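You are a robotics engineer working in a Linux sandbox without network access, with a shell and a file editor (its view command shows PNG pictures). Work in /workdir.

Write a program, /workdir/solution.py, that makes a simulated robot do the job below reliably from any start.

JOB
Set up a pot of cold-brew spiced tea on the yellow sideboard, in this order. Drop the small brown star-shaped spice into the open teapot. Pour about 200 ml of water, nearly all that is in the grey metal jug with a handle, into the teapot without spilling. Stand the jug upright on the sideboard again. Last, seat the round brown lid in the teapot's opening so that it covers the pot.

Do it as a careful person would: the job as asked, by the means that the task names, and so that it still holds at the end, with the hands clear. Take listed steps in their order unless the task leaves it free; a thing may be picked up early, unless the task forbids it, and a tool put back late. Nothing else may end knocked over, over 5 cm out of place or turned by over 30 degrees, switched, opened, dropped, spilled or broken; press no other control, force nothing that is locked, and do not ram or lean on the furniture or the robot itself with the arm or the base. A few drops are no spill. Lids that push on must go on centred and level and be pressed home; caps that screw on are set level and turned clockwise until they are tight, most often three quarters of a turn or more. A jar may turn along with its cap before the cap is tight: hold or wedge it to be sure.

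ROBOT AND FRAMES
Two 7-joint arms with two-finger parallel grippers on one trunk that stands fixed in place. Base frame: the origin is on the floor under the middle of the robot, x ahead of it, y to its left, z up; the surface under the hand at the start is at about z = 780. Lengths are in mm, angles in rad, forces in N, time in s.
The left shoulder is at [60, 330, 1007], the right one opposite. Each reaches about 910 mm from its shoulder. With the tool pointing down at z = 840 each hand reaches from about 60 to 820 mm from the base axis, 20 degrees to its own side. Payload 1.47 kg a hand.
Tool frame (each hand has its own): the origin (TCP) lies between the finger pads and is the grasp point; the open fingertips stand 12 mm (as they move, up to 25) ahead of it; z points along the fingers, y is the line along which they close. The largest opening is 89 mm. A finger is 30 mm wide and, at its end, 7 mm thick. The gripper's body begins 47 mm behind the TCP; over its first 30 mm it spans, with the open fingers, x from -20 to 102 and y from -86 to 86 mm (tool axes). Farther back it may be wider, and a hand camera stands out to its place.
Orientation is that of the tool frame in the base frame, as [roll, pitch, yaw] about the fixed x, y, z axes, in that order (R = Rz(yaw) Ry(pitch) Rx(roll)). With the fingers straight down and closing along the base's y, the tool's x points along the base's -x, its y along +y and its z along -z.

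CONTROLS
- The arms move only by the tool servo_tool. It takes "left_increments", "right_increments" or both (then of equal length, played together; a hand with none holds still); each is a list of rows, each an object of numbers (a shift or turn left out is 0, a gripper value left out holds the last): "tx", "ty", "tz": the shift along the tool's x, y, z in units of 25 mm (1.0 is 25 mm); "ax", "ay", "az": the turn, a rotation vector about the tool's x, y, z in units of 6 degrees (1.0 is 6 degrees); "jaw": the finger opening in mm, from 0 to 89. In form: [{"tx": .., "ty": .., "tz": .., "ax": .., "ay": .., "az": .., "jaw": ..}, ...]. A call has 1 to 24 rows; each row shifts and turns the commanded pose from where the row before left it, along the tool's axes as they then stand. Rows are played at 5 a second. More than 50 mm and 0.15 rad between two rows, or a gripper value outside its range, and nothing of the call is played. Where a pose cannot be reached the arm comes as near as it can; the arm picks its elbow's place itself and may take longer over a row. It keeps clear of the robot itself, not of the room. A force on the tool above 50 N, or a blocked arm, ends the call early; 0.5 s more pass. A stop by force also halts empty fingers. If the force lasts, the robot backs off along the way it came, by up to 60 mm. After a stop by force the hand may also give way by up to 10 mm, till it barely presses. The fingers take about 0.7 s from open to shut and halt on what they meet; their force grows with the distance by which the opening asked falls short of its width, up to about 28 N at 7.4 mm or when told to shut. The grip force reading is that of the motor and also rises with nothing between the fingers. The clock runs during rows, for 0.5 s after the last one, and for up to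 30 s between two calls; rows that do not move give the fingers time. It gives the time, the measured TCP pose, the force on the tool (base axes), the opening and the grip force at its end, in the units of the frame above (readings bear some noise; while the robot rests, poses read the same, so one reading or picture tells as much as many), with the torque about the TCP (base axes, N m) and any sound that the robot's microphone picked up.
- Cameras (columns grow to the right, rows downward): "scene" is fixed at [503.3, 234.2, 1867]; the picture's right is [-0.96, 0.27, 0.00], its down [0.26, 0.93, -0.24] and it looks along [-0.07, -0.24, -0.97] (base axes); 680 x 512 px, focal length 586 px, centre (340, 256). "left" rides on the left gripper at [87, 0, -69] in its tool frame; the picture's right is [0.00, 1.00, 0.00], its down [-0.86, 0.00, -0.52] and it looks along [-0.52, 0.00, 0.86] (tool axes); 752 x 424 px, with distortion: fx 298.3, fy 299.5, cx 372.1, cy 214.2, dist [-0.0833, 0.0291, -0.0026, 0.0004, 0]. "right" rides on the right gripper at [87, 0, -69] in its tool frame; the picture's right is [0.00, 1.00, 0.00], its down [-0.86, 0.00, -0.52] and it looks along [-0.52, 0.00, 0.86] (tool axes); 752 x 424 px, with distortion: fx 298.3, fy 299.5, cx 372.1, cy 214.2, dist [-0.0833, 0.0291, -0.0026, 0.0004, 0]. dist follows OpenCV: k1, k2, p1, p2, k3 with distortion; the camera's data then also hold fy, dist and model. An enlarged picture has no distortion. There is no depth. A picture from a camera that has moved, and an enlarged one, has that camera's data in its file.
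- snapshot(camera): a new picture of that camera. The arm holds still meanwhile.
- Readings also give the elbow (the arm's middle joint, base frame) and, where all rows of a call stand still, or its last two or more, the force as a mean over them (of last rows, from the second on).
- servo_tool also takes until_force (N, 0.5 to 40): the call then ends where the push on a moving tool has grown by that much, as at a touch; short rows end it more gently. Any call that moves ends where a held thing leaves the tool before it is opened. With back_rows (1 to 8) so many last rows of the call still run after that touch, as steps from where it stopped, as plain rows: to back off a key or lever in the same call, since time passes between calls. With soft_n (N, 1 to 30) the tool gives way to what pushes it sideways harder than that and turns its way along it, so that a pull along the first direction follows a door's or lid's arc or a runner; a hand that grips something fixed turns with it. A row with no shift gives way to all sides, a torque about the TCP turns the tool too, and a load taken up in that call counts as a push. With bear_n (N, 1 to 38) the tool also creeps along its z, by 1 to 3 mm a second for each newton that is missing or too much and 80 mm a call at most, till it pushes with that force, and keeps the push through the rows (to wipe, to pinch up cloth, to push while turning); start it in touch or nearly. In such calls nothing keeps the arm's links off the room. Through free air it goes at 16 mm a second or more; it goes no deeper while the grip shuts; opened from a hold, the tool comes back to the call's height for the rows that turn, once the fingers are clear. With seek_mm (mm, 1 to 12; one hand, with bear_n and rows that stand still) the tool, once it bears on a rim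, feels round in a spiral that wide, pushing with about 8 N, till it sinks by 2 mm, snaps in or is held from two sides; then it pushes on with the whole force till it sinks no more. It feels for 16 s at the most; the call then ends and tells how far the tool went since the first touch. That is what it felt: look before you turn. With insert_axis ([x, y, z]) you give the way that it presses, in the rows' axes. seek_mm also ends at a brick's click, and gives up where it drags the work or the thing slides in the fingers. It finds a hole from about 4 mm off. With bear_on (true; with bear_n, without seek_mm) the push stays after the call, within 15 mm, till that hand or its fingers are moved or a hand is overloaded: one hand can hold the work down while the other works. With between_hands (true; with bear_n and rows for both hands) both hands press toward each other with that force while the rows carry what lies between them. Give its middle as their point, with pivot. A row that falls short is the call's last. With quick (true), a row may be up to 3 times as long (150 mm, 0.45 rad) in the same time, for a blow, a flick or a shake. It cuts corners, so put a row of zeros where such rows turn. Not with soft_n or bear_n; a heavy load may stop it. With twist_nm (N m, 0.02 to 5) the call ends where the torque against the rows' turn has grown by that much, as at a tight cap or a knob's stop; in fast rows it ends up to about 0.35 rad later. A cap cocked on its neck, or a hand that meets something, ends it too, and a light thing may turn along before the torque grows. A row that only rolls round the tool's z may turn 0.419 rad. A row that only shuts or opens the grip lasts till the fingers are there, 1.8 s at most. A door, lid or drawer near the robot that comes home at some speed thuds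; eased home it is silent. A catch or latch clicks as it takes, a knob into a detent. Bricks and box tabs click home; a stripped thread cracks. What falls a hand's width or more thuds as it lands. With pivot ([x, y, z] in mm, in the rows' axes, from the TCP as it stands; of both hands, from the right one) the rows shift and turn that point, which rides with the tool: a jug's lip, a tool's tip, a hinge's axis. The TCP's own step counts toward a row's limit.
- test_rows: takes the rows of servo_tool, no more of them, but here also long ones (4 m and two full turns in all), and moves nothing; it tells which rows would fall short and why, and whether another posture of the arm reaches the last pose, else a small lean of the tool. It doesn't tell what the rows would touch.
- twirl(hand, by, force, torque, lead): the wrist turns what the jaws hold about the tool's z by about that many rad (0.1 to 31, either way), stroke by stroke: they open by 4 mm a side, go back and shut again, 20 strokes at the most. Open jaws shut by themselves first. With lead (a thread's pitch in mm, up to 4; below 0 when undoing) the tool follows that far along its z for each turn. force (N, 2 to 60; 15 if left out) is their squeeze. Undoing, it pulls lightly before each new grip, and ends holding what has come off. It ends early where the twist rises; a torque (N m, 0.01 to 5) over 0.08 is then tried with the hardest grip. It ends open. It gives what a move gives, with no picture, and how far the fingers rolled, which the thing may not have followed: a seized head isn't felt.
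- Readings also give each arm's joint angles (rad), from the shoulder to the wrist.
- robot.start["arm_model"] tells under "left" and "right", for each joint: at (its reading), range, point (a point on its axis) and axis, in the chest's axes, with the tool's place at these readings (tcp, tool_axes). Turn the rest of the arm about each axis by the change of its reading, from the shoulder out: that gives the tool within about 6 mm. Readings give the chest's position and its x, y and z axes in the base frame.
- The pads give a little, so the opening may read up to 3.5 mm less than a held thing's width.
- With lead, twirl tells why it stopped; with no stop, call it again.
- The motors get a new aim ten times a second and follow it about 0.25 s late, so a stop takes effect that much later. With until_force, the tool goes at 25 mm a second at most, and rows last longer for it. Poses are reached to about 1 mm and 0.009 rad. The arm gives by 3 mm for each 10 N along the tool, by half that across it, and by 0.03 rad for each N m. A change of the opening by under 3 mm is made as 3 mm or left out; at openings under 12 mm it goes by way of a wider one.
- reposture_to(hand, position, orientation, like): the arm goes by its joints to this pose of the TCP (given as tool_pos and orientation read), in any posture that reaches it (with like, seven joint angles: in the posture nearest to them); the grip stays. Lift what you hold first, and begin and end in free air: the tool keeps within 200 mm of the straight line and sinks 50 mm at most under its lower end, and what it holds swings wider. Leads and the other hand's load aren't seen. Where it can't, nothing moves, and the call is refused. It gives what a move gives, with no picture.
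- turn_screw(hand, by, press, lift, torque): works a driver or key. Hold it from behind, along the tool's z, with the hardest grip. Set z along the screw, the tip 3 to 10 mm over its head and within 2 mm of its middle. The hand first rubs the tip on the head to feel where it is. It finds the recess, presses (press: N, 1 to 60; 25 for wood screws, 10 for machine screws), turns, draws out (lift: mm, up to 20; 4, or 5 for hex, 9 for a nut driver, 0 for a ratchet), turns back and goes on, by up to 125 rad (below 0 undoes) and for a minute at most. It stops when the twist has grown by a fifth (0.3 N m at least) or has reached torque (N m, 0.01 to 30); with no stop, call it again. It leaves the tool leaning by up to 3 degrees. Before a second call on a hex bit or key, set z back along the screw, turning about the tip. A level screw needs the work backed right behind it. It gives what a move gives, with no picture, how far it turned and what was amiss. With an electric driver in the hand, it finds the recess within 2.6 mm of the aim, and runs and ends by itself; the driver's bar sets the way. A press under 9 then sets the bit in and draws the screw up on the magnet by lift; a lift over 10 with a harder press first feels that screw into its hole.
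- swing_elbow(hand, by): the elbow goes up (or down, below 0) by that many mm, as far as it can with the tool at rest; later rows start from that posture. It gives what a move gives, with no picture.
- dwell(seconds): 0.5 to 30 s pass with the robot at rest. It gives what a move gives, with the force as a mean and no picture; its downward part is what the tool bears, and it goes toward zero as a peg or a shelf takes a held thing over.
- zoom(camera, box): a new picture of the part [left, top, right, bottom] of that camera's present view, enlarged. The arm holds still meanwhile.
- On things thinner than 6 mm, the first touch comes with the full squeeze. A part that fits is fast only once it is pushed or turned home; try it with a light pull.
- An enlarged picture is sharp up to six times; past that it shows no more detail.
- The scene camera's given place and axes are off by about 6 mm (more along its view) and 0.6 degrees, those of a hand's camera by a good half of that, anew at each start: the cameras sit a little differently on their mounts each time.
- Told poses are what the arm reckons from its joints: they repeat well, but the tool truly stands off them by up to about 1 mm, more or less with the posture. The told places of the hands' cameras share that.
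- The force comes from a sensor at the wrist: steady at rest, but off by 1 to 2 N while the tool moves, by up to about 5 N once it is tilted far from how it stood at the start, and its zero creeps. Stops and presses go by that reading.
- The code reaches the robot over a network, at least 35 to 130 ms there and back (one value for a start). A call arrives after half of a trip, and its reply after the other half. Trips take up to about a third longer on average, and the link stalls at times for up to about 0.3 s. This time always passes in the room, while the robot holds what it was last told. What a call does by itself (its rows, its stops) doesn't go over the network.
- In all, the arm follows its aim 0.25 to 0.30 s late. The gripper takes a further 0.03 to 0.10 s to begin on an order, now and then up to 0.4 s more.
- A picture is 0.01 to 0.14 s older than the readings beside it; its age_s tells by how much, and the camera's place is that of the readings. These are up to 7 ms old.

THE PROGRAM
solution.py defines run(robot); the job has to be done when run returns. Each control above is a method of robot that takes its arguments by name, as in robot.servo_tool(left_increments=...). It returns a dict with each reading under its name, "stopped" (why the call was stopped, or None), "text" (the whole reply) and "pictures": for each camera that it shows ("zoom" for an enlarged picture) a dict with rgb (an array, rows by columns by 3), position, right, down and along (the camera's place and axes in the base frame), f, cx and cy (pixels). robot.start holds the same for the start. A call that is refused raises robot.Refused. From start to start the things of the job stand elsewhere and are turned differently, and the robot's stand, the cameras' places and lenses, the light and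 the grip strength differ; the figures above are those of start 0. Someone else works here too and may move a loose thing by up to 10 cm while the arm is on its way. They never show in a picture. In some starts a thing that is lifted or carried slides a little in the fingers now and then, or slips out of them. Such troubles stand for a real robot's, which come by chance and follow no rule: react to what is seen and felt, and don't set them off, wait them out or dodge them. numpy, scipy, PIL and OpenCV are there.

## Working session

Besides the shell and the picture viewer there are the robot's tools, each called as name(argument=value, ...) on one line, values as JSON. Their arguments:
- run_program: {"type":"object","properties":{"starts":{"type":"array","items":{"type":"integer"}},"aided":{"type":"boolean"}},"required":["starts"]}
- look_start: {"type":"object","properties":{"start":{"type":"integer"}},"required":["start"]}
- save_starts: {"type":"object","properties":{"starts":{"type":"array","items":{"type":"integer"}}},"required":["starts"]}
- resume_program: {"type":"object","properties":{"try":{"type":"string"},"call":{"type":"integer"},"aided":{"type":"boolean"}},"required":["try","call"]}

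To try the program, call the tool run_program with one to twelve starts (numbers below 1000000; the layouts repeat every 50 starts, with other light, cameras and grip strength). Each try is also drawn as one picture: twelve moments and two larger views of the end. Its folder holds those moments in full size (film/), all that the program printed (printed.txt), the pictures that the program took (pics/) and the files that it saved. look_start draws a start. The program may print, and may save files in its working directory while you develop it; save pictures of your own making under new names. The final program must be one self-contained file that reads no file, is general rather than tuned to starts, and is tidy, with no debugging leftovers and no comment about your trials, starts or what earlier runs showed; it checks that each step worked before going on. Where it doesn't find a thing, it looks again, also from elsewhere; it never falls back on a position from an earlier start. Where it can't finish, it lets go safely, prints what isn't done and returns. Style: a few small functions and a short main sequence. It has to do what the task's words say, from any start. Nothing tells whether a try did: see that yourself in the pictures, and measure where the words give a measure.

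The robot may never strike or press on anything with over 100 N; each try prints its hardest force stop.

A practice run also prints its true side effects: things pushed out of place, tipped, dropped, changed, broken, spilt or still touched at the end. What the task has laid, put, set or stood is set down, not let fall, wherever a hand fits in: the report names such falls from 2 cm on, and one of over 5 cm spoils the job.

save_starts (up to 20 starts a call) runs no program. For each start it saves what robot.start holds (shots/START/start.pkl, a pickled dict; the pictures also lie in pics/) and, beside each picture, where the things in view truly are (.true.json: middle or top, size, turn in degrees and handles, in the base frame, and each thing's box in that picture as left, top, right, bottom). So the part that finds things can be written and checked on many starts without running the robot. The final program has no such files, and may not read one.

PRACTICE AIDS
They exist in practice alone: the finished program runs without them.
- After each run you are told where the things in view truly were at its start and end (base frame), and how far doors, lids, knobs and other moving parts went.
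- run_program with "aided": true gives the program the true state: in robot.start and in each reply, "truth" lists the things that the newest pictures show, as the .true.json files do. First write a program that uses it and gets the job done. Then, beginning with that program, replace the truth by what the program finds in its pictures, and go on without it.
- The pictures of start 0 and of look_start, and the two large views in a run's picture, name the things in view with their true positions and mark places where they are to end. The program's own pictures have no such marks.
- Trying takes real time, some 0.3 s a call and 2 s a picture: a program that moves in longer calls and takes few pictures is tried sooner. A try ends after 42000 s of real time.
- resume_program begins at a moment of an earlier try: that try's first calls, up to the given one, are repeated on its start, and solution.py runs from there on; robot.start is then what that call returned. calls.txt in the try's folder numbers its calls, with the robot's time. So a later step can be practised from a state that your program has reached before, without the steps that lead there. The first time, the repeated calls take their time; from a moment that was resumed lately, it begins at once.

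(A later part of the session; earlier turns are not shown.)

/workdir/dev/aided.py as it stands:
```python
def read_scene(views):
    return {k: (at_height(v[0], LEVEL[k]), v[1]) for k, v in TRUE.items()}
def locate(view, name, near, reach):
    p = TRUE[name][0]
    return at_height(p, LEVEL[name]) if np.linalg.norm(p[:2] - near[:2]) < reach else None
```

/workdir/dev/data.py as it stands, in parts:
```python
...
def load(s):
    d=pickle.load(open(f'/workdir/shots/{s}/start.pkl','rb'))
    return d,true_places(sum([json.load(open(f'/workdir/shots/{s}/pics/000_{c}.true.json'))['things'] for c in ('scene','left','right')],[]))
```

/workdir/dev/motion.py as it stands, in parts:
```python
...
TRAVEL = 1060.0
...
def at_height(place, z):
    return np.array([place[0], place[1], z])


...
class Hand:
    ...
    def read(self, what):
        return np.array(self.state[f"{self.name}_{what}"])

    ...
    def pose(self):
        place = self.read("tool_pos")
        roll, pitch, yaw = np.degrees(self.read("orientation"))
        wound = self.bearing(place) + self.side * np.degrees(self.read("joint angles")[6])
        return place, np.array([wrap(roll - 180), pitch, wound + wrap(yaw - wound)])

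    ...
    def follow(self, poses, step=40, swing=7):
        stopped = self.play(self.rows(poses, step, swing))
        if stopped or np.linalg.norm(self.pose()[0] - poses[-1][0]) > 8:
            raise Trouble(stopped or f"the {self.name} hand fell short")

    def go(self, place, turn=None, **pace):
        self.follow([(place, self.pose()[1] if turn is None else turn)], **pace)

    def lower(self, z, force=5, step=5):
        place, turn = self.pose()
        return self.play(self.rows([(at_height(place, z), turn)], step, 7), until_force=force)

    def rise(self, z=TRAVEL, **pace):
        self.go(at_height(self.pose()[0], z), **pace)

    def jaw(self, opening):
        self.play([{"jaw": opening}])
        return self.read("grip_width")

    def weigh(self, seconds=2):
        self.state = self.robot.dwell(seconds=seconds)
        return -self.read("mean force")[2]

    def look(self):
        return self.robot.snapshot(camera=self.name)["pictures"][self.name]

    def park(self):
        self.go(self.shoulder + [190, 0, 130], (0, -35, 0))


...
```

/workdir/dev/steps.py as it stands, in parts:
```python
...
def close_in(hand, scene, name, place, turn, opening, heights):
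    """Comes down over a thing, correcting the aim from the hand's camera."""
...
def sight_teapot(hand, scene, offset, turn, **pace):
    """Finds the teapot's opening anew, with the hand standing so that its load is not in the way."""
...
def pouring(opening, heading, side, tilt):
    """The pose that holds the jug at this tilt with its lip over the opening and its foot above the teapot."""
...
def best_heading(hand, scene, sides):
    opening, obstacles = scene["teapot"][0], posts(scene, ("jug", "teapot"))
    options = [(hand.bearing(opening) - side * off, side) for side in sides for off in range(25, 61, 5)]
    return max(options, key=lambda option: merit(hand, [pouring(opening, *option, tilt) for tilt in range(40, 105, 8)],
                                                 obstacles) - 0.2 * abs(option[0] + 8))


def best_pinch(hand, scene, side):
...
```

```bash
cd /workdir && cat > solution.py <<'EOF'
def run(robot):
    for w in (41, 38, 35, 32, 29):
        s = robot.servo_tool(right_increments=[{'jaw': w}])
        d = robot.dwell(seconds=0.5)
        print(w, s['right_grip_width'], s['right_gripper_force'], d['right_grip_width'], d['right_gripper_force'], s['stopped'], [k for k in s if 'sound' in k], s['text'][:60].replace('\n', ' '), s['text'][-120:].replace('\n', ' '))
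        print([(t['centre'], t['yaw'], t['tilt']) for t in robot.snapshot(camera='right')['truth'] if 'star' in t['name']])
    s = robot.servo_tool(right_increments=[{'tz': -0.5}] * 4)
    print(s['right_grip_width'], s['right_gripper_force'], s['stopped'])
    print([(t['centre'], t['yaw'], t['tilt']) for t in robot.snapshot(camera='right')['truth'] if 'star' in t['name']])
    robot.zoom(camera='right', box=[280, 170, 470, 330])
EOF
```

```text
(no output)
```

resume_program(try="runs/012_start0", call=23, aided=true)

```text
start 0: the program ran to its end; ended at 54 s after 18 calls; force stops 0; side effects: star anise is still touched; picture: runs/015_start0/film.png
truly, at the start (base frame, mm): star anise middle [292.0, -200.0, 784.0], turned 127.0 degrees; teapot middle [615.0, 21.0, 839.0], turned -36.0 degrees; pewter jug middle [346.0, -83.0, 850.0], turned -85.0 degrees; yellow sideboard top top [505.0, 305.0, 780.0], turned -90.0 degrees; teapot lid middle [385.0, 136.0, 800.0], turned -70.0 degrees; parsley plant middle [450.0, 330.0, 889.0], turned -90.0 degrees; right buffet lamp middle [510.0, -370.0, 1180.0], turned 180.0 degrees
truly, at the end (base frame, mm): star anise middle [285.0, -200.0, 834.0], turned 127.0 degrees; teapot middle [615.0, 21.0, 839.0], turned -36.0 degrees; pewter jug middle [346.0, -83.0, 850.0], turned -85.0 degrees; teapot lid middle [385.0, 136.0, 800.0], turned -70.0 degrees; yellow sideboard ring drawer middle [411.0, -232.0, 664.0], slid to 0.0 (shut 0.0, open 323.0); right buffet lamp middle [510.0, -370.0, 1180.0], turned 180.0 degrees; parsley plant middle [450.0, 330.0, 889.0], turned -90.0 degrees; fruit bowl middle [430.0, 550.0, 816.0], turned -90.0 degrees
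truly, parts that move: yellow sideboard ring drawer slides from 0 (shut) to 323 (open) mm: 0 at the start, 0 to 0 on the way, 0 at the end
41 41.2 0.0 41.2 0.1 None [] t: 42.1 left_tool_pos: [250.3, 330.3, 1135.8] left_orientati  of: [4.363, -1.222] chest position: [-0.0, 0.0, 1007.0] chest axes: [[1.0, 0.0, 0.0], [0.0, 1.0, 0.0], [0.0, 0.0, 1.0]]
[([292.0, -200.0, 784.0], 127.0, 0)]
38 38.0 0.0 38.0 0.1 None [] t: 44.5 left_tool_pos: [250.3, 330.3, 1135.8] left_orientati  of: [4.363, -1.222] chest position: [-0.0, 0.0, 1007.0] chest axes: [[1.0, 0.0, 0.0], [0.0, 1.0, 0.0], [0.0, 0.0, 1.0]]
[([292.0, -200.0, 784.0], 127.0, 0)]
35 35.3 0.0 35.3 0.0 None [] t: 46.9 left_tool_pos: [250.3, 330.3, 1135.8] left_orientati  of: [4.363, -1.222] chest position: [-0.0, 0.0, 1007.0] chest axes: [[1.0, 0.0, 0.0], [0.0, 1.0, 0.0], [0.0, 0.0, 1.0]]
[([292.0, -200.0, 784.0], 127.0, 0)]
32 32.0 0.0 32.0 0.0 None [] t: 49.4 left_tool_pos: [250.3, 330.3, 1135.8] left_orientati  of: [4.363, -1.222] chest position: [-0.0, 0.0, 1007.0] chest axes: [[1.0, 0.0, 0.0], [0.0, 1.0, 0.0], [0.0, 0.0, 1.0]]
[([292.0, -200.0, 784.0], 127.0, 0)]
29 30.8 3.9 30.8 4.5 None [] t: 51.8 left_tool_pos: [250.3, 330.3, 1135.8] left_orientati  of: [4.363, -1.222] chest position: [-0.0, 0.0, 1007.0] chest axes: [[1.0, 0.0, 0.0], [0.0, 1.0, 0.0], [0.0, 0.0, 1.0]]
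[([292.0, -200.0, 784.0], 127.0, 0)]
30.8 4.7 None
[([285.0, -200.0, 834.0], 127.0, 0)]
```

```bash
cd /workdir && cat > solution.py <<'EOF'
def run(robot):
    for w in (32, 29, 26):
        s = robot.servo_tool(right_increments=[{'jaw': w}])
        d = robot.dwell(seconds=0.5)
        print(w, s['right_grip_width'], s['right_gripper_force'], d['right_grip_width'], d['right_gripper_force'], s['stopped'], [k for k in s if 'sound' in k])
    print(s['text'])
    s = robot.servo_tool(right_increments=[{'tz': -0.5}] * 4)
    print(s['right_grip_width'], s['right_gripper_force'], s['stopped'])
EOF
```

```text
(no output)
```

resume_program(try="runs/012_start0", call=23, aided=true)

```text
start 0: the program ran to its end; ended at 49 s after 7 calls; force stops 0; side effects: star anise is still touched; picture: runs/016_start0/film.png
truly, at the start (base frame, mm): star anise middle [292.0, -200.0, 784.0], turned 127.0 degrees; teapot middle [615.0, 21.0, 839.0], turned -36.0 degrees; pewter jug middle [346.0, -83.0, 850.0], turned -85.0 degrees; yellow sideboard top top [505.0, 305.0, 780.0], turned -90.0 degrees; teapot lid middle [385.0, 136.0, 800.0], turned -70.0 degrees; parsley plant middle [450.0, 330.0, 889.0], turned -90.0 degrees; right buffet lamp middle [510.0, -370.0, 1180.0], turned 180.0 degrees
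truly, at the end (base frame, mm): star anise middle [285.0, -199.0, 833.0], turned 127.0 degrees; teapot middle [615.0, 21.0, 839.0], turned -36.0 degrees; pewter jug middle [346.0, -83.0, 850.0], turned -85.0 degrees; teapot lid middle [385.0, 136.0, 800.0], turned -70.0 degrees; yellow sideboard ring drawer middle [411.0, -232.0, 664.0], slid to 0.0 (shut 0.0, open 323.0); right buffet lamp middle [510.0, -370.0, 1180.0], turned 180.0 degrees; parsley plant middle [450.0, 330.0, 889.0], turned -90.0 degrees; fruit bowl middle [430.0, 550.0, 816.0], turned -90.0 degrees
truly, parts that move: yellow sideboard ring drawer slides from 0 (shut) to 323 (open) mm: 0 at the start, 0 to 0 on the way, 0 at the end
32 32.0 0.0 32.0 0.1 None []
29 30.8 3.8 30.8 3.6 None []
26 30.1 12.5 30.1 12.9 None []
t: 46.4
left_tool_pos: [250.3, 330.3, 1135.8]
left_orientation: [3.14, -0.611, 0.0]
left_contact_force: [0.3, -0.1, 0.2]
left_mean force: [0.28, -0.07, 0.03]
left_wrist_torque: [0.01, 0.04, 0.01]
left_grip_width: 0.0
left_gripper_force: 18.5
left_joint angles: [-0.12, -1.511, 0.017, 2.635, 0.087, 1.41, -0.103]
left_elbow: [-227.1, 294.2, 1077.0]
right_tool_pos: [292.1, -199.5, 808.5]
right_orientation: [-3.138, 0.14, 3.136]
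right_contact_force: [-0.1, 0.1, -0.6]
right_mean force: [-0.16, 0.13, -0.56]
right_wrist_torque: [-0.02, -0.04, -0.01]
right_grip_width: 30.1
right_gripper_force: 12.5
right_joint angles: [0.684, -0.478, -0.202, 3.039, -0.361, 0.478, -2.323]
right_elbow: [-2.0, -395.1, 1291.0]
right joints allow a turn about the tool's z of: [4.363, -1.222]
chest position: [-0.0, 0.0, 1007.0]
chest axes: [[1.0, 0.0, 0.0], [0.0, 1.0, 0.0], [0.0, 0.0, 1.0]]
30.1 12.9 None
```

```bash
cd /workdir && ls runs/015_start0/pics
```

```text
034_right.json
034_right.png
038_right.json
038_right.png
041_right.json
041_right.png
044_right.json
044_right.png
048_right.json
048_right.png
050_right.json
050_right.png
051_zoom.json
051_zoom.png
```

```bash
cd /workdir && sed -n 46,85p runs/012_start0/calls.txt | tr '\n' ';'; cat dev/motion.py dev/steps.py > solution.py; cat >> solution.py <<'EOF'

def run(robot):
    robot.start.setdefault('arm_model', {'right': {'point': [[60, -330, 0]]}})
    s = robot.dwell(seconds=0.5); s['arm_model'] = robot.start['arm_model']; robot.start.update(s)
    hand = Hand(robot, 'right')
    opening, heading, side = np.array([618, 18.8, 899]), -8, 1
    P = lambda t: pouring(opening, heading, side, t)
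    def show(tag):
        w = hand.weigh(3); print(tag, w, hand.read('mean force'), hand.read('wrist_torque'), hand.pose()[1].round(1))
    show('60'); show('60')
    hand.go(*P(50), step=10, swing=2); show('base 50')
    for top in (66, 70, 74, 78, 82, 86, 90, 94, 98, 104):
        hand.follow([P(t) for t in range(52, top - 7, 2)] + [P(top - 6)], step=15, swing=2.1)
        hand.follow([P(t) for t in range(top - 4, top + 1, 2)], step=5, swing=0.7)
        hand.weigh(2); show(f'at {top}')
        hand.follow([P(t) for t in range(top - 4, 49, -4)] + [P(50)], step=15, swing=4.1)
        show('   back')
    robot.snapshot(camera='scene')
EOF
```

```text
46 77.2 s snapshot;47 77.9 s servo_tool;48 81.3 s servo_tool;49 85.9 s dwell;50 87.1 s servo_tool;51 88.5 s servo_tool;52 93.0 s dwell;53 95.6 s servo_tool;54 95.6 s snapshot;55 98.4 s servo_tool;56 98.4 s snapshot;57 104.2 s servo_tool;58 104.2 s snapshot;59 109.7 s servo_tool;60 115.1 s servo_tool;61 119.3 s servo_tool;62 121.8 s dwell;63 121.9 s snapshot;64 127.3 s servo_tool;65 129.3 s servo_tool;66 131.1 s servo_tool;67 131.2 s snapshot;68 132.9 s servo_tool;69 137.5 s dwell;70 139.6 s servo_tool;71 140.6 s servo_tool;72 145.2 s dwell;73 146.5 s servo_tool;74 146.6 s snapshot;75 149.4 s servo_tool;76 150.2 s servo_tool;77 152.7 s servo_tool;78 152.8 s snapshot;79 155.3 s servo_tool;80 156.5 s servo_tool;81 159.1 s servo_tool;82 159.1 s snapshot;83 161.7 s servo_tool;84 162.9 s servo_tool;85 166.0 s servo_tool;
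```

resume_program(try="runs/012_start0", call=57, aided=true)

```text
start 0: the program ran to its end; ended at 298 s after 66 calls; force stops 0; side effects: star anise broken; picture: runs/017_start0/film.png
truly, at the start (base frame, mm): star anise middle [292.0, -200.0, 784.0], turned 127.0 degrees; teapot middle [615.0, 21.0, 839.0], turned -36.0 degrees; pewter jug middle [346.0, -83.0, 850.0], turned -85.0 degrees; yellow sideboard top top [505.0, 305.0, 780.0], turned -90.0 degrees; teapot lid middle [385.0, 136.0, 800.0], turned -70.0 degrees; parsley plant middle [450.0, 330.0, 889.0], turned -90.0 degrees; right buffet lamp middle [510.0, -370.0, 1180.0], turned 180.0 degrees
truly, at the end (base frame, mm): star anise middle [510.0, 3.0, 784.0], turned 65.0 degrees; teapot middle [615.0, 21.0, 839.0], turned -36.0 degrees; pewter jug middle [346.0, -83.0, 850.0], turned -84.0 degrees; teapot lid middle [385.0, 136.0, 800.0], turned -70.0 degrees; parsley plant middle [450.0, 330.0, 889.0], turned -90.0 degrees; right buffet lamp middle [510.0, -370.0, 1180.0], turned 180.0 degrees; fruit bowl middle [430.0, 550.0, 816.0], turned -90.0 degrees
truly, parts that move: yellow sideboard ring drawer slides from 0 (shut) to 323 (open) mm: 0 at the start, 0 to 0 on the way, 0 at the end; yellow sideboard linen drawer slides from 0 (shut) to 323 (open) mm: 0 at the start, 0 to 0 on the way, 0 at the end
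60 0.48 [-0.36  0.08 -0.48] [ 0.01 -0.09 -0.02] [-57.9   1.7  95.4]
60 0.44 [-0.35  0.08 -0.44] [ 0.   -0.09 -0.02] [-57.9   1.7  95.4]
base 50 0.25 [-0.4  -0.02 -0.25] [ 0.01 -0.08  0.  ] [-50.1   0.1  82.3]
at 66 0.45 [-0.3  -0.05 -0.45] [ 0.01 -0.09  0.01] [-66.   0.  82.]
   back 0.33 [-0.26 -0.06 -0.33] [ 0.02 -0.06  0.01] [-50.2   0.   81.8]
at 70 0.43 [-0.12 -0.05 -0.43] [ 0.   -0.07 -0.01] [-70.    0.2  81.9]
   back 0.28 [-0.04  0.07 -0.28] [ 0.   -0.05  0.  ] [-50.    0.   81.8]
at 74 0.4 [-0.12 -0.03 -0.4 ] [ 0.01 -0.07  0.  ] [-74.    0.3  82. ]
   back 0.22 [ 0.02 -0.05 -0.22] [ 0.02 -0.02  0.  ] [-50.4  -0.1  81.9]
at 78 0.37 [ 0.12 -0.19 -0.37] [ 0.01 -0.06  0.01] [-77.9   0.   82. ]
   back 0.29 [ 0.01 -0.16 -0.29] [ 0.02 -0.04  0.  ] [-50.    0.   81.7]
at 82 0.53 [ 0.04  0.   -0.53] [ 0.   -0.11 -0.01] [-81.8   0.1  81.9]
   back 0.23 [ 0.05 -0.15 -0.23] [ 0.03 -0.04  0.01] [-50.2   0.   82.1]
at 86 0.48 [ 0.2  -0.16 -0.48] [ 0.01 -0.08  0.01] [-86.1  -0.1  82.2]
   back 0.42 [-0.05 -0.29 -0.42] [ 0.04 -0.06  0.03] [-49.9   0.   81.7]
at 90 0.68 [-0.19 -0.3  -0.68] [ 0.01 -0.13  0.03] [-89.9  -0.1  81.9]
   back 0.41 [ 0.   -0.29 -0.41] [ 0.03 -0.06  0.02] [-50.3   0.1  82. ]
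at 94 0.64 [-0.11 -0.21 -0.64] [ 0.   -0.11  0.01] [-94.3   0.1  82. ]
   back 0.34 [-0.17 -0.03 -0.34] [ 0.   -0.07 -0.01] [-50.    0.   81.9]
at 98 0.61 [-0.03 -0.07 -0.61] [ 0.01 -0.11  0.  ] [-97.9   0.2  81.9]
   back 0.45 [ 0.04 -0.2  -0.45] [ 0.02 -0.08  0.01] [-50.1   0.2  81.7]
at 104 0.72 [ 0.02 -0.27 -0.72] [ 0.   -0.13  0.01] [-103.9    0.    81.9]
   back 0.37 [ 0.01 -0.16 -0.37] [ 0.02 -0.06  0.01] [-50.3   0.2  81.9]
```

View /workdir/runs/017_start0/film.png

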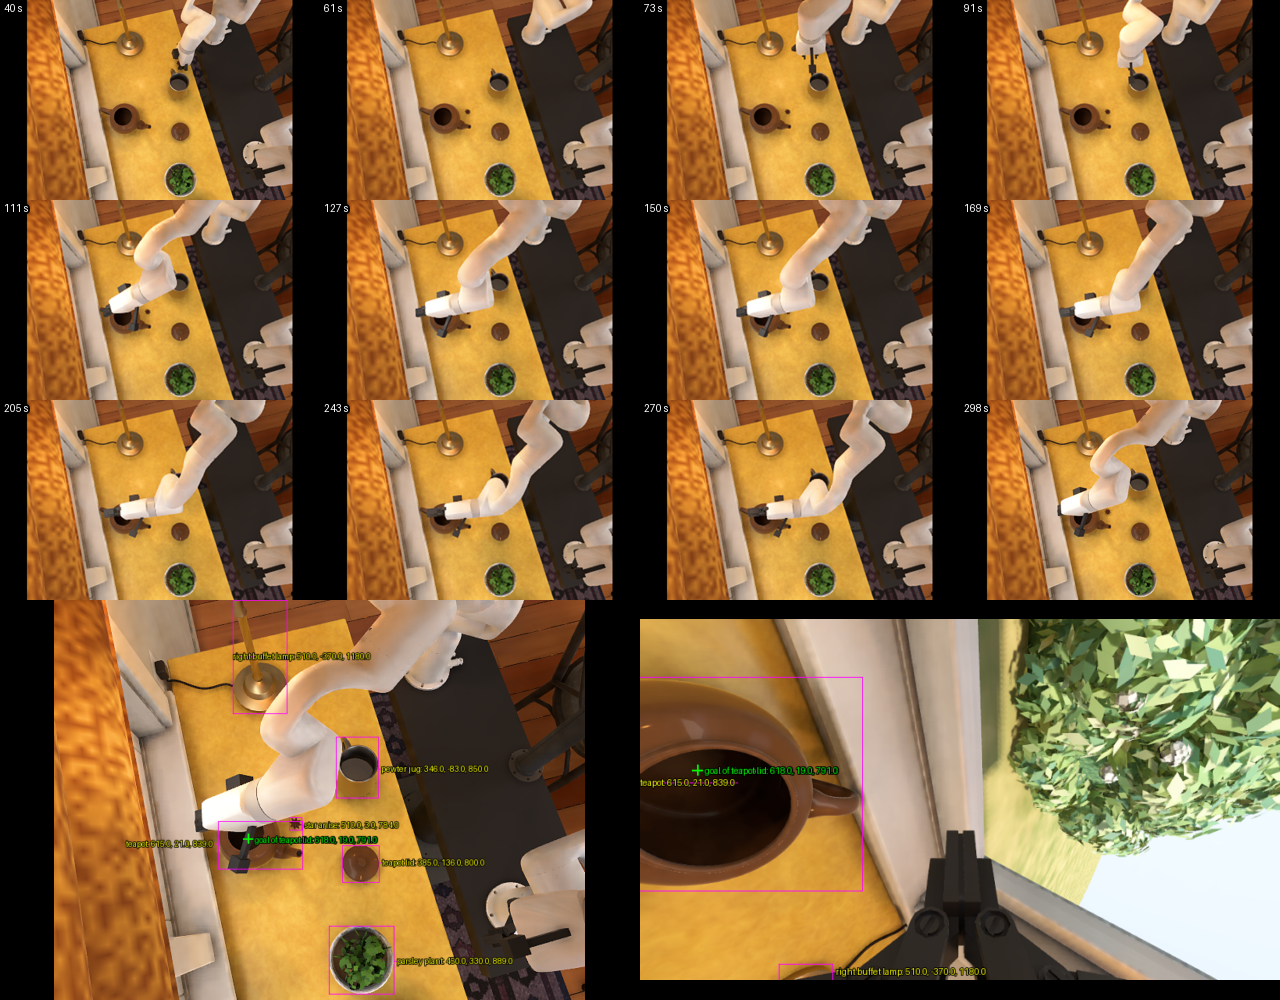

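```bash
cd /workdir && head -70 runs/017_start0/calls.txt | tr '\n' ';'; ls runs/017_start0 runs/017_start0/pics
```

```text
1 5.4 s servo_tool;2 6.6 s servo_tool;3 11.9 s servo_tool;4 13.2 s servo_tool;5 14.6 s servo_tool;6 16.5 s servo_tool;7 16.5 s snapshot;8 18.4 s servo_tool;9 19.8 s servo_tool;10 22.4 s servo_tool;11 22.4 s snapshot;12 25.0 s servo_tool;13 26.2 s servo_tool;14 31.6 s servo_tool;15 32.8 s servo_tool;16 33.9 s servo_tool;17 34.0 s snapshot;18 35.2 s servo_tool;19 35.2 s snapshot;20 36.0 s servo_tool;21 38.5 s servo_tool;22 40.3 s servo_tool;23 41.1 s servo_tool;24 42.3 s servo_tool;25 45.0 s servo_tool;26 49.7 s servo_tool;27 49.7 s snapshot;28 51.4 s servo_tool;29 54.2 s servo_tool;30 55.4 s servo_tool;31 56.4 s servo_tool;32 59.8 s servo_tool;33 60.6 s servo_tool;34 62.5 s servo_tool;35 62.5 s snapshot;36 64.5 s servo_tool;37 65.7 s servo_tool;38 67.4 s servo_tool;39 67.5 s snapshot;40 69.2 s servo_tool;41 70.2 s servo_tool;42 73.2 s servo_tool;43 73.9 s servo_tool;44 74.0 s snapshot;45 75.2 s servo_tool;46 75.2 s snapshot;47 76.0 s servo_tool;48 79.3 s servo_tool;49 83.9 s dwell;50 85.1 s servo_tool;51 86.6 s servo_tool;52 91.2 s dwell;53 93.8 s servo_tool;54 93.8 s snapshot;55 96.4 s servo_tool;56 96.4 s snapshot;57 102.6 s servo_tool;58 103.7 s dwell;59 107.2 s dwell;60 110.7 s dwell;61 112.9 s servo_tool;62 116.5 s dwell;63 118.1 s servo_tool;64 120.5 s servo_tool;65 123.0 s dwell;66 126.5 s dwell;67 128.1 s servo_tool;68 131.7 s dwell;69 133.7 s servo_tool;70 136.2 s servo_tool;runs/017_start0:
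calls.txt
film
film.png
pics
printed.txt
solution.py

runs/017_start0/pics:
159_scene.json
159_scene.png
```

```bash
cd /workdir && cat dev/motion.py dev/steps.py dev/hooks.py dev/aided.py > solution.py; cat >> solution.py <<'EOF'

def run(robot):
    hands = [Hand(robot, "left"), Hand(robot, "right")]
    for hand in hands: hand.park()
    hand.look(); scene = read_scene(None)
    heading, side = best_heading(hand, scene, (1, -1))
    place, turn = best_pinch(hand, scene, side)
    place = close_in(hand, scene, "jug", place, turn, 36, (70,))
    hand.lower(place[2], force=6, step=20)
    tare = hand.weigh(4); hand.jaw(0); hand.rise(place[2] + 15, step=5); full = hand.weigh(4); hand.rise(step=15)
    print('full', full - tare)
    opening, _ = sight_teapot(hand, scene, [-30, 130 * side, 155], (0, 0, heading + 90 * side), step=20, swing=5)
    P = lambda t: pouring(opening, heading, side, t)
    def show(tag):
        w = hand.weigh(3); print(tag, w, hand.read('mean force').tolist(), hand.read('wrist_torque').tolist(), hand.pose()[1].round(1), hand.read('elbow'))
    hand.follow([P(t) for t in range(10, 51, 5)], step=15, swing=3); show('base 50'); show('base 50')
    for top in (66, 70, 74, 78, 82, 86, 90, 94, 98, 104):
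        hand.follow([P(t) for t in range(52, top - 7, 2)] + [P(top - 6)], step=15, swing=2.1)
        hand.follow([P(t) for t in range(top - 4, top + 1, 2)], step=5, swing=0.7)
        hand.weigh(2); show(f'at {top}')
        hand.follow([P(t) for t in range(top - 4, 49, -4)] + [P(50)], step=15, swing=4.1)
        show('   back')
    hand.follow([P(t) for t in range(40, -1, -10)], step=20, swing=4)
    hand.go(at_height(place, TRAVEL), turn, step=30, swing=6)
    hand.rise(place[2] + 15, step=25); empty = hand.weigh(4)
    hand.lower(place[2] - 10, force=5, step=3); hand.jaw(36); tare2 = hand.weigh(4)
    print('WEIGHTS', tare, full, empty, tare2, 'full', full - tare, 'empty', empty - tare2, 'poured', full - empty)
    hand.rise(); hand.park()
    robot.zoom(camera='scene', box=[130, 180, 430, 400])
EOF
```

```text
(no output)
```

run_program(starts=[0,12], aided=true)

```text
start 0: the program ran to its end; ended at 258 s after 91 calls; force stops 0; side effects: spilled 6 ml or g; something was spilt; picture: runs/018_start0/film.png
truly, at the start (base frame, mm): star anise middle [292.0, -200.0, 784.0], turned 127.0 degrees; teapot middle [615.0, 21.0, 839.0], turned -36.0 degrees; pewter jug middle [346.0, -83.0, 850.0], turned -85.0 degrees; yellow sideboard top top [505.0, 305.0, 780.0], turned -90.0 degrees; teapot lid middle [385.0, 136.0, 800.0], turned -70.0 degrees; parsley plant middle [450.0, 330.0, 889.0], turned -90.0 degrees; right buffet lamp middle [510.0, -370.0, 1180.0], turned 180.0 degrees
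truly, at the end (base frame, mm): star anise middle [292.0, -200.0, 784.0], turned 127.0 degrees; teapot middle [615.0, 21.0, 839.0], turned -36.0 degrees; pewter jug middle [355.0, -80.0, 850.0], turned -86.0 degrees; yellow sideboard top top [505.0, 305.0, 780.0], turned -90.0 degrees; teapot lid middle [385.0, 136.0, 800.0], turned -70.0 degrees; right buffet lamp middle [510.0, -370.0, 1180.0], turned 180.0 degrees; parsley plant middle [450.0, 330.0, 889.0], turned -90.0 degrees; fruit bowl middle [430.0, 550.0, 816.0], turned -90.0 degrees
truly, parts that move: yellow sideboard ring drawer slides from 0 (shut) to 323 (open) mm: 0 at the start, 0 to 0 on the way, 0 at the end; yellow sideboard linen drawer slides from 0 (shut) to 323 (open) mm: 0 at the start, 0 to 0 on the way, 0 at the end
full 7.31
   [truth] jug [344.  -59.6 921. ] -> [ 458.7   78.3 1070. ] yaw -85.0 -72.0 tilt 2 t 39.6
base 50 7.24 [-0.19, 0.19, -7.24] [0.02, 0.12, -0.02] [-49.6   0.1  82.3] [ 215.1 -276.  1255.2]
base 50 7.22 [-0.19, 0.19, -7.22] [0.02, 0.12, -0.02] [-49.6   0.1  82.3] [ 215.1 -276.  1255.2]
at 66 7.39 [-0.31, 0.04, -7.39] [0.05, 0.21, 0.0] [-66.    0.   81.9] [ 212.1 -264.9 1254.9]
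   back 7.18 [-0.62, 0.16, -7.18] [0.03, 0.08, -0.01] [-50.3  -0.3  82. ] [ 211.9 -274.9 1257. ]
at 70 7.25 [-0.44, -0.06, -7.25] [0.07, 0.21, 0.01] [-70.2   0.   82. ] [ 209.  -260.1 1255.2]
   back 7.0 [-0.38, 0.12, -7.0] [0.03, 0.1, -0.02] [-50.4  -0.1  81.9] [ 210.9 -272.9 1256.9]
at 74 6.57 [-0.13, -0.08, -6.57] [0.07, 0.25, 0.01] [-73.8   0.   82. ] [ 206.  -255.9 1255. ]
   back 6.68 [-0.42, 0.13, -6.68] [0.02, 0.07, -0.02] [-50.3   0.1  81.8] [ 210.  -270.9 1257.2]
at 78 6.19 [-0.3, 0.12, -6.19] [0.06, 0.22, -0.02] [-78.2  -0.4  82.2] [ 205.9 -249.  1252.9]
   back 6.06 [-0.56, 0.1, -6.06] [0.04, 0.05, 0.0] [-50.4   0.3  82. ] [ 209. -270. 1258.]
at 82 5.81 [-0.47, -0.35, -5.81] [0.07, 0.2, 0.06] [-82.1   0.   81.9] [ 208.9 -244.8 1250. ]
   back 5.67 [-0.12, -0.06, -5.67] [0.05, 0.08, 0.0] [-50.2   0.1  82. ] [ 209.9 -271.1 1257.1]
at 86 5.51 [-0.5, -0.18, -5.51] [0.06, 0.21, 0.02] [-86.3  -0.3  82.1] [ 209.9 -236.1 1246. ]
   back 5.52 [-0.15, -0.08, -5.52] [0.05, 0.05, 0.0] [-50.    0.   81.8] [ 208.  -268.8 1258. ]
at 90 5.28 [-0.09, -0.01, -5.28] [0.07, 0.2, -0.02] [-89.7   0.   81.8] [ 211.  -227.2 1241.9]
   back 5.03 [-0.08, -0.04, -5.03] [0.05, 0.09, 0.0] [-50.2  -0.1  82.1] [ 206.9 -267.  1258. ]
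at 94 5.24 [-0.18, -0.1, -5.24] [0.06, 0.2, 0.01] [-93.8  -0.2  82. ] [ 209.1 -220.9 1239.6]
   back 5.06 [0.0, -0.33, -5.06] [0.08, 0.09, 0.03] [-50.3   0.1  82.1] [ 204.8 -266.1 1259. ]
at 98 5.14 [-0.3, -0.27, -5.14] [0.06, 0.25, 0.04] [-97.9   0.1  82.1] [ 207.  -212.8 1238.1]
   back 4.91 [-0.11, -0.18, -4.91] [0.07, 0.09, 0.02] [-50.1   0.   81.7] [ 203.  -263.9 1259.1]
at 104 5.31 [0.01, -0.03, -5.31] [0.07, 0.22, -0.01] [-103.7   -0.2   82.1] [ 207.2 -203.8 1232.9]
   back 5.09 [-0.07, 0.09, -5.09] [0.04, 0.08, -0.02] [-50.4   0.1  81.9] [ 202.1 -262.9 1259.9]
WEIGHTS -0.06 7.25 4.62 0.08 full 7.31 empty 4.54 poured 2.63

start 12: the program crashed; ended at 249 s after 84 calls; force stops 1, the hardest at 50 N; side effects: spilled 78 ml or g; teapot was pushed out of place; pewter jug is still touched; something was spilt; picture: runs/018_start12/film.png
truly, at the start (base frame, mm): star anise middle [339.0, -101.0, 784.0], turned 118.0 degrees; teapot middle [623.0, 34.0, 839.0], turned 14.0 degrees; pewter jug middle [539.0, -193.0, 850.0], turned 8.0 degrees; yellow sideboard top top [555.0, 255.0, 780.0], turned -90.0 degrees; teapot lid middle [337.0, 142.0, 800.0], turned 17.0 degrees; parsley plant middle [500.0, 280.0, 889.0], turned -90.0 degrees; right buffet lamp middle [560.0, -420.0, 1180.0], turned 180.0 degrees
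truly, at the end (base frame, mm): star anise middle [339.0, -101.0, 784.0], turned 118.0 degrees; teapot middle [598.0, 51.0, 839.0], turned 63.0 degrees; pewter jug middle [543.0, -197.0, 851.0], turned 2.0 degrees; teapot lid middle [337.0, 142.0, 800.0], turned 17.0 degrees; right buffet lamp middle [560.0, -420.0, 1180.0], turned 180.0 degrees; yellow sideboard ring drawer middle [461.0, -282.0, 664.0], slid to 0.0 (shut 0.0, open 323.0); right buffet lamp cord middle [719.0, -473.0, 786.0]; right buffet lamp plug middle [797.0, -500.0, 840.0], turned -90.0 degrees; parsley plant middle [500.0, 280.0, 889.0], turned -90.0 degrees; fruit bowl middle [480.0, 500.0, 816.0], turned -90.0 degrees
truly, parts that move: yellow sideboard ring drawer slides from 0 (shut) to 323 (open) mm: 0 at the start, 0 to 0 on the way, 0 at the end; yellow sideboard linen drawer slides from 0 (shut) to 323 (open) mm: 0 at the start, 0 to 0 on the way, 0 at the end
 -3.56, -2.97] [0.18, 0.66, 0.56] [-77.8   0.3  82.7] [ 189.1 -211.  1247. ]
   back 3.43 [-0.74, -2.91, -3.43] [0.32, 0.39, 0.34] [-50.3   0.   82.4] [ 200. -236. 1253.]
at 82 2.82 [-2.0, -3.28, -2.82] [0.12, 0.67, 0.54] [-82.   -0.2  82.9] [ 188.1 -204.  1245.2]
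   back 3.58 [-1.45, -3.12, -3.58] [0.35, 0.27, 0.4] [-50.5   0.2  82.5] [ 199.1 -235.8 1252.9]
at 86 2.49 [-1.95, -3.34, -2.49] [0.09, 0.69, 0.55] [-85.9   0.   82.9] [ 187. -197. 1241.]
   back 3.19 [-1.13, -2.72, -3.19] [0.29, 0.31, 0.32] [-50.7  -0.2  82.6] [ 198.8 -235.9 1252.9]
at 90 2.45 [-2.09, -3.34, -2.45] [0.06, 0.74, 0.55] [-90.1  -0.3  82.9] [ 183.1 -185.  1236. ]
   back 3.05 [-1.29, -2.76, -3.05] [0.3, 0.32, 0.33] [-50.2   0.   82.8] [ 197.1 -234.  1252.9]
at 94 2.55 [-1.78, -3.31, -2.55] [0.02, 0.72, 0.51] [-94.    0.   82.5] [ 181.1 -178.  1233. ]
   back 2.82 [-1.19, -2.85, -2.82] [0.3, 0.32, 0.33] [-50.5  -0.1  82.9] [ 196.1 -234.1 1253.9]
at 98 2.17 [-2.32, -2.8, -2.17] [0.0, 0.82, 0.47] [-97.8   0.1  82.6] [ 174.9 -169.  1230. ]
   back 2.95 [-1.07, -2.74, -2.95] [0.29, 0.35, 0.32] [-50.2  -0.1  82.5] [ 194.2 -230.9 1253.1]
at 104 2.12 [-2.32, -2.51, -2.12] [-0.02, 0.88, 0.38] [-104.2    0.4   83.2] [ 170.9 -159.1 1224. ]
   back 3.0 [-1.5, -2.81, -3.0] [0.31, 0.26, 0.35] [-49.8  -0.4  82.8] [ 193.8 -229.8 1253.9]
   [stop] 248.8 stopped in row 6 (right hand): the force on the tool passed its limit at 50 N (the readings are from after the stop); the commanded pose is now the measured one
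Traceback (most recent call last):
  File "solution.py", line 380, in run
    hand.rise(place[2] + 15, step=25); empty = hand.weigh(4)
    ~~~~~~~~~^^^^^^^^^^^^^^^^^^^^^^^^
  File "solution.py", line 91, in rise
    self.go(at_height(self.pose()[0], z), **pace)
    ~~~~~~~^^^^^^^^^^^^^^^^^^^^^^^^^^^^^^^^^^^^^^
  File "solution.py", line 84, in go
    self.follow([(place, self.pose()[1] if turn is None else turn)], **pace)
    ~~~~~~~~~~~^^^^^^^^^^^^^^^^^^^^^^^^^^^^^^^^^^^^^^^^^^^^^^^^^^^^^^^^^^^^^
  File "solution.py", line 81, in follow
    raise Trouble(stopped or f"the {self.name} hand fell short")
<run_path>.Trouble: stopped in row 6 (right hand): the force on the tool passed its limit at 50 N (the readings are from after the stop); the commanded pose is now the measured one
```

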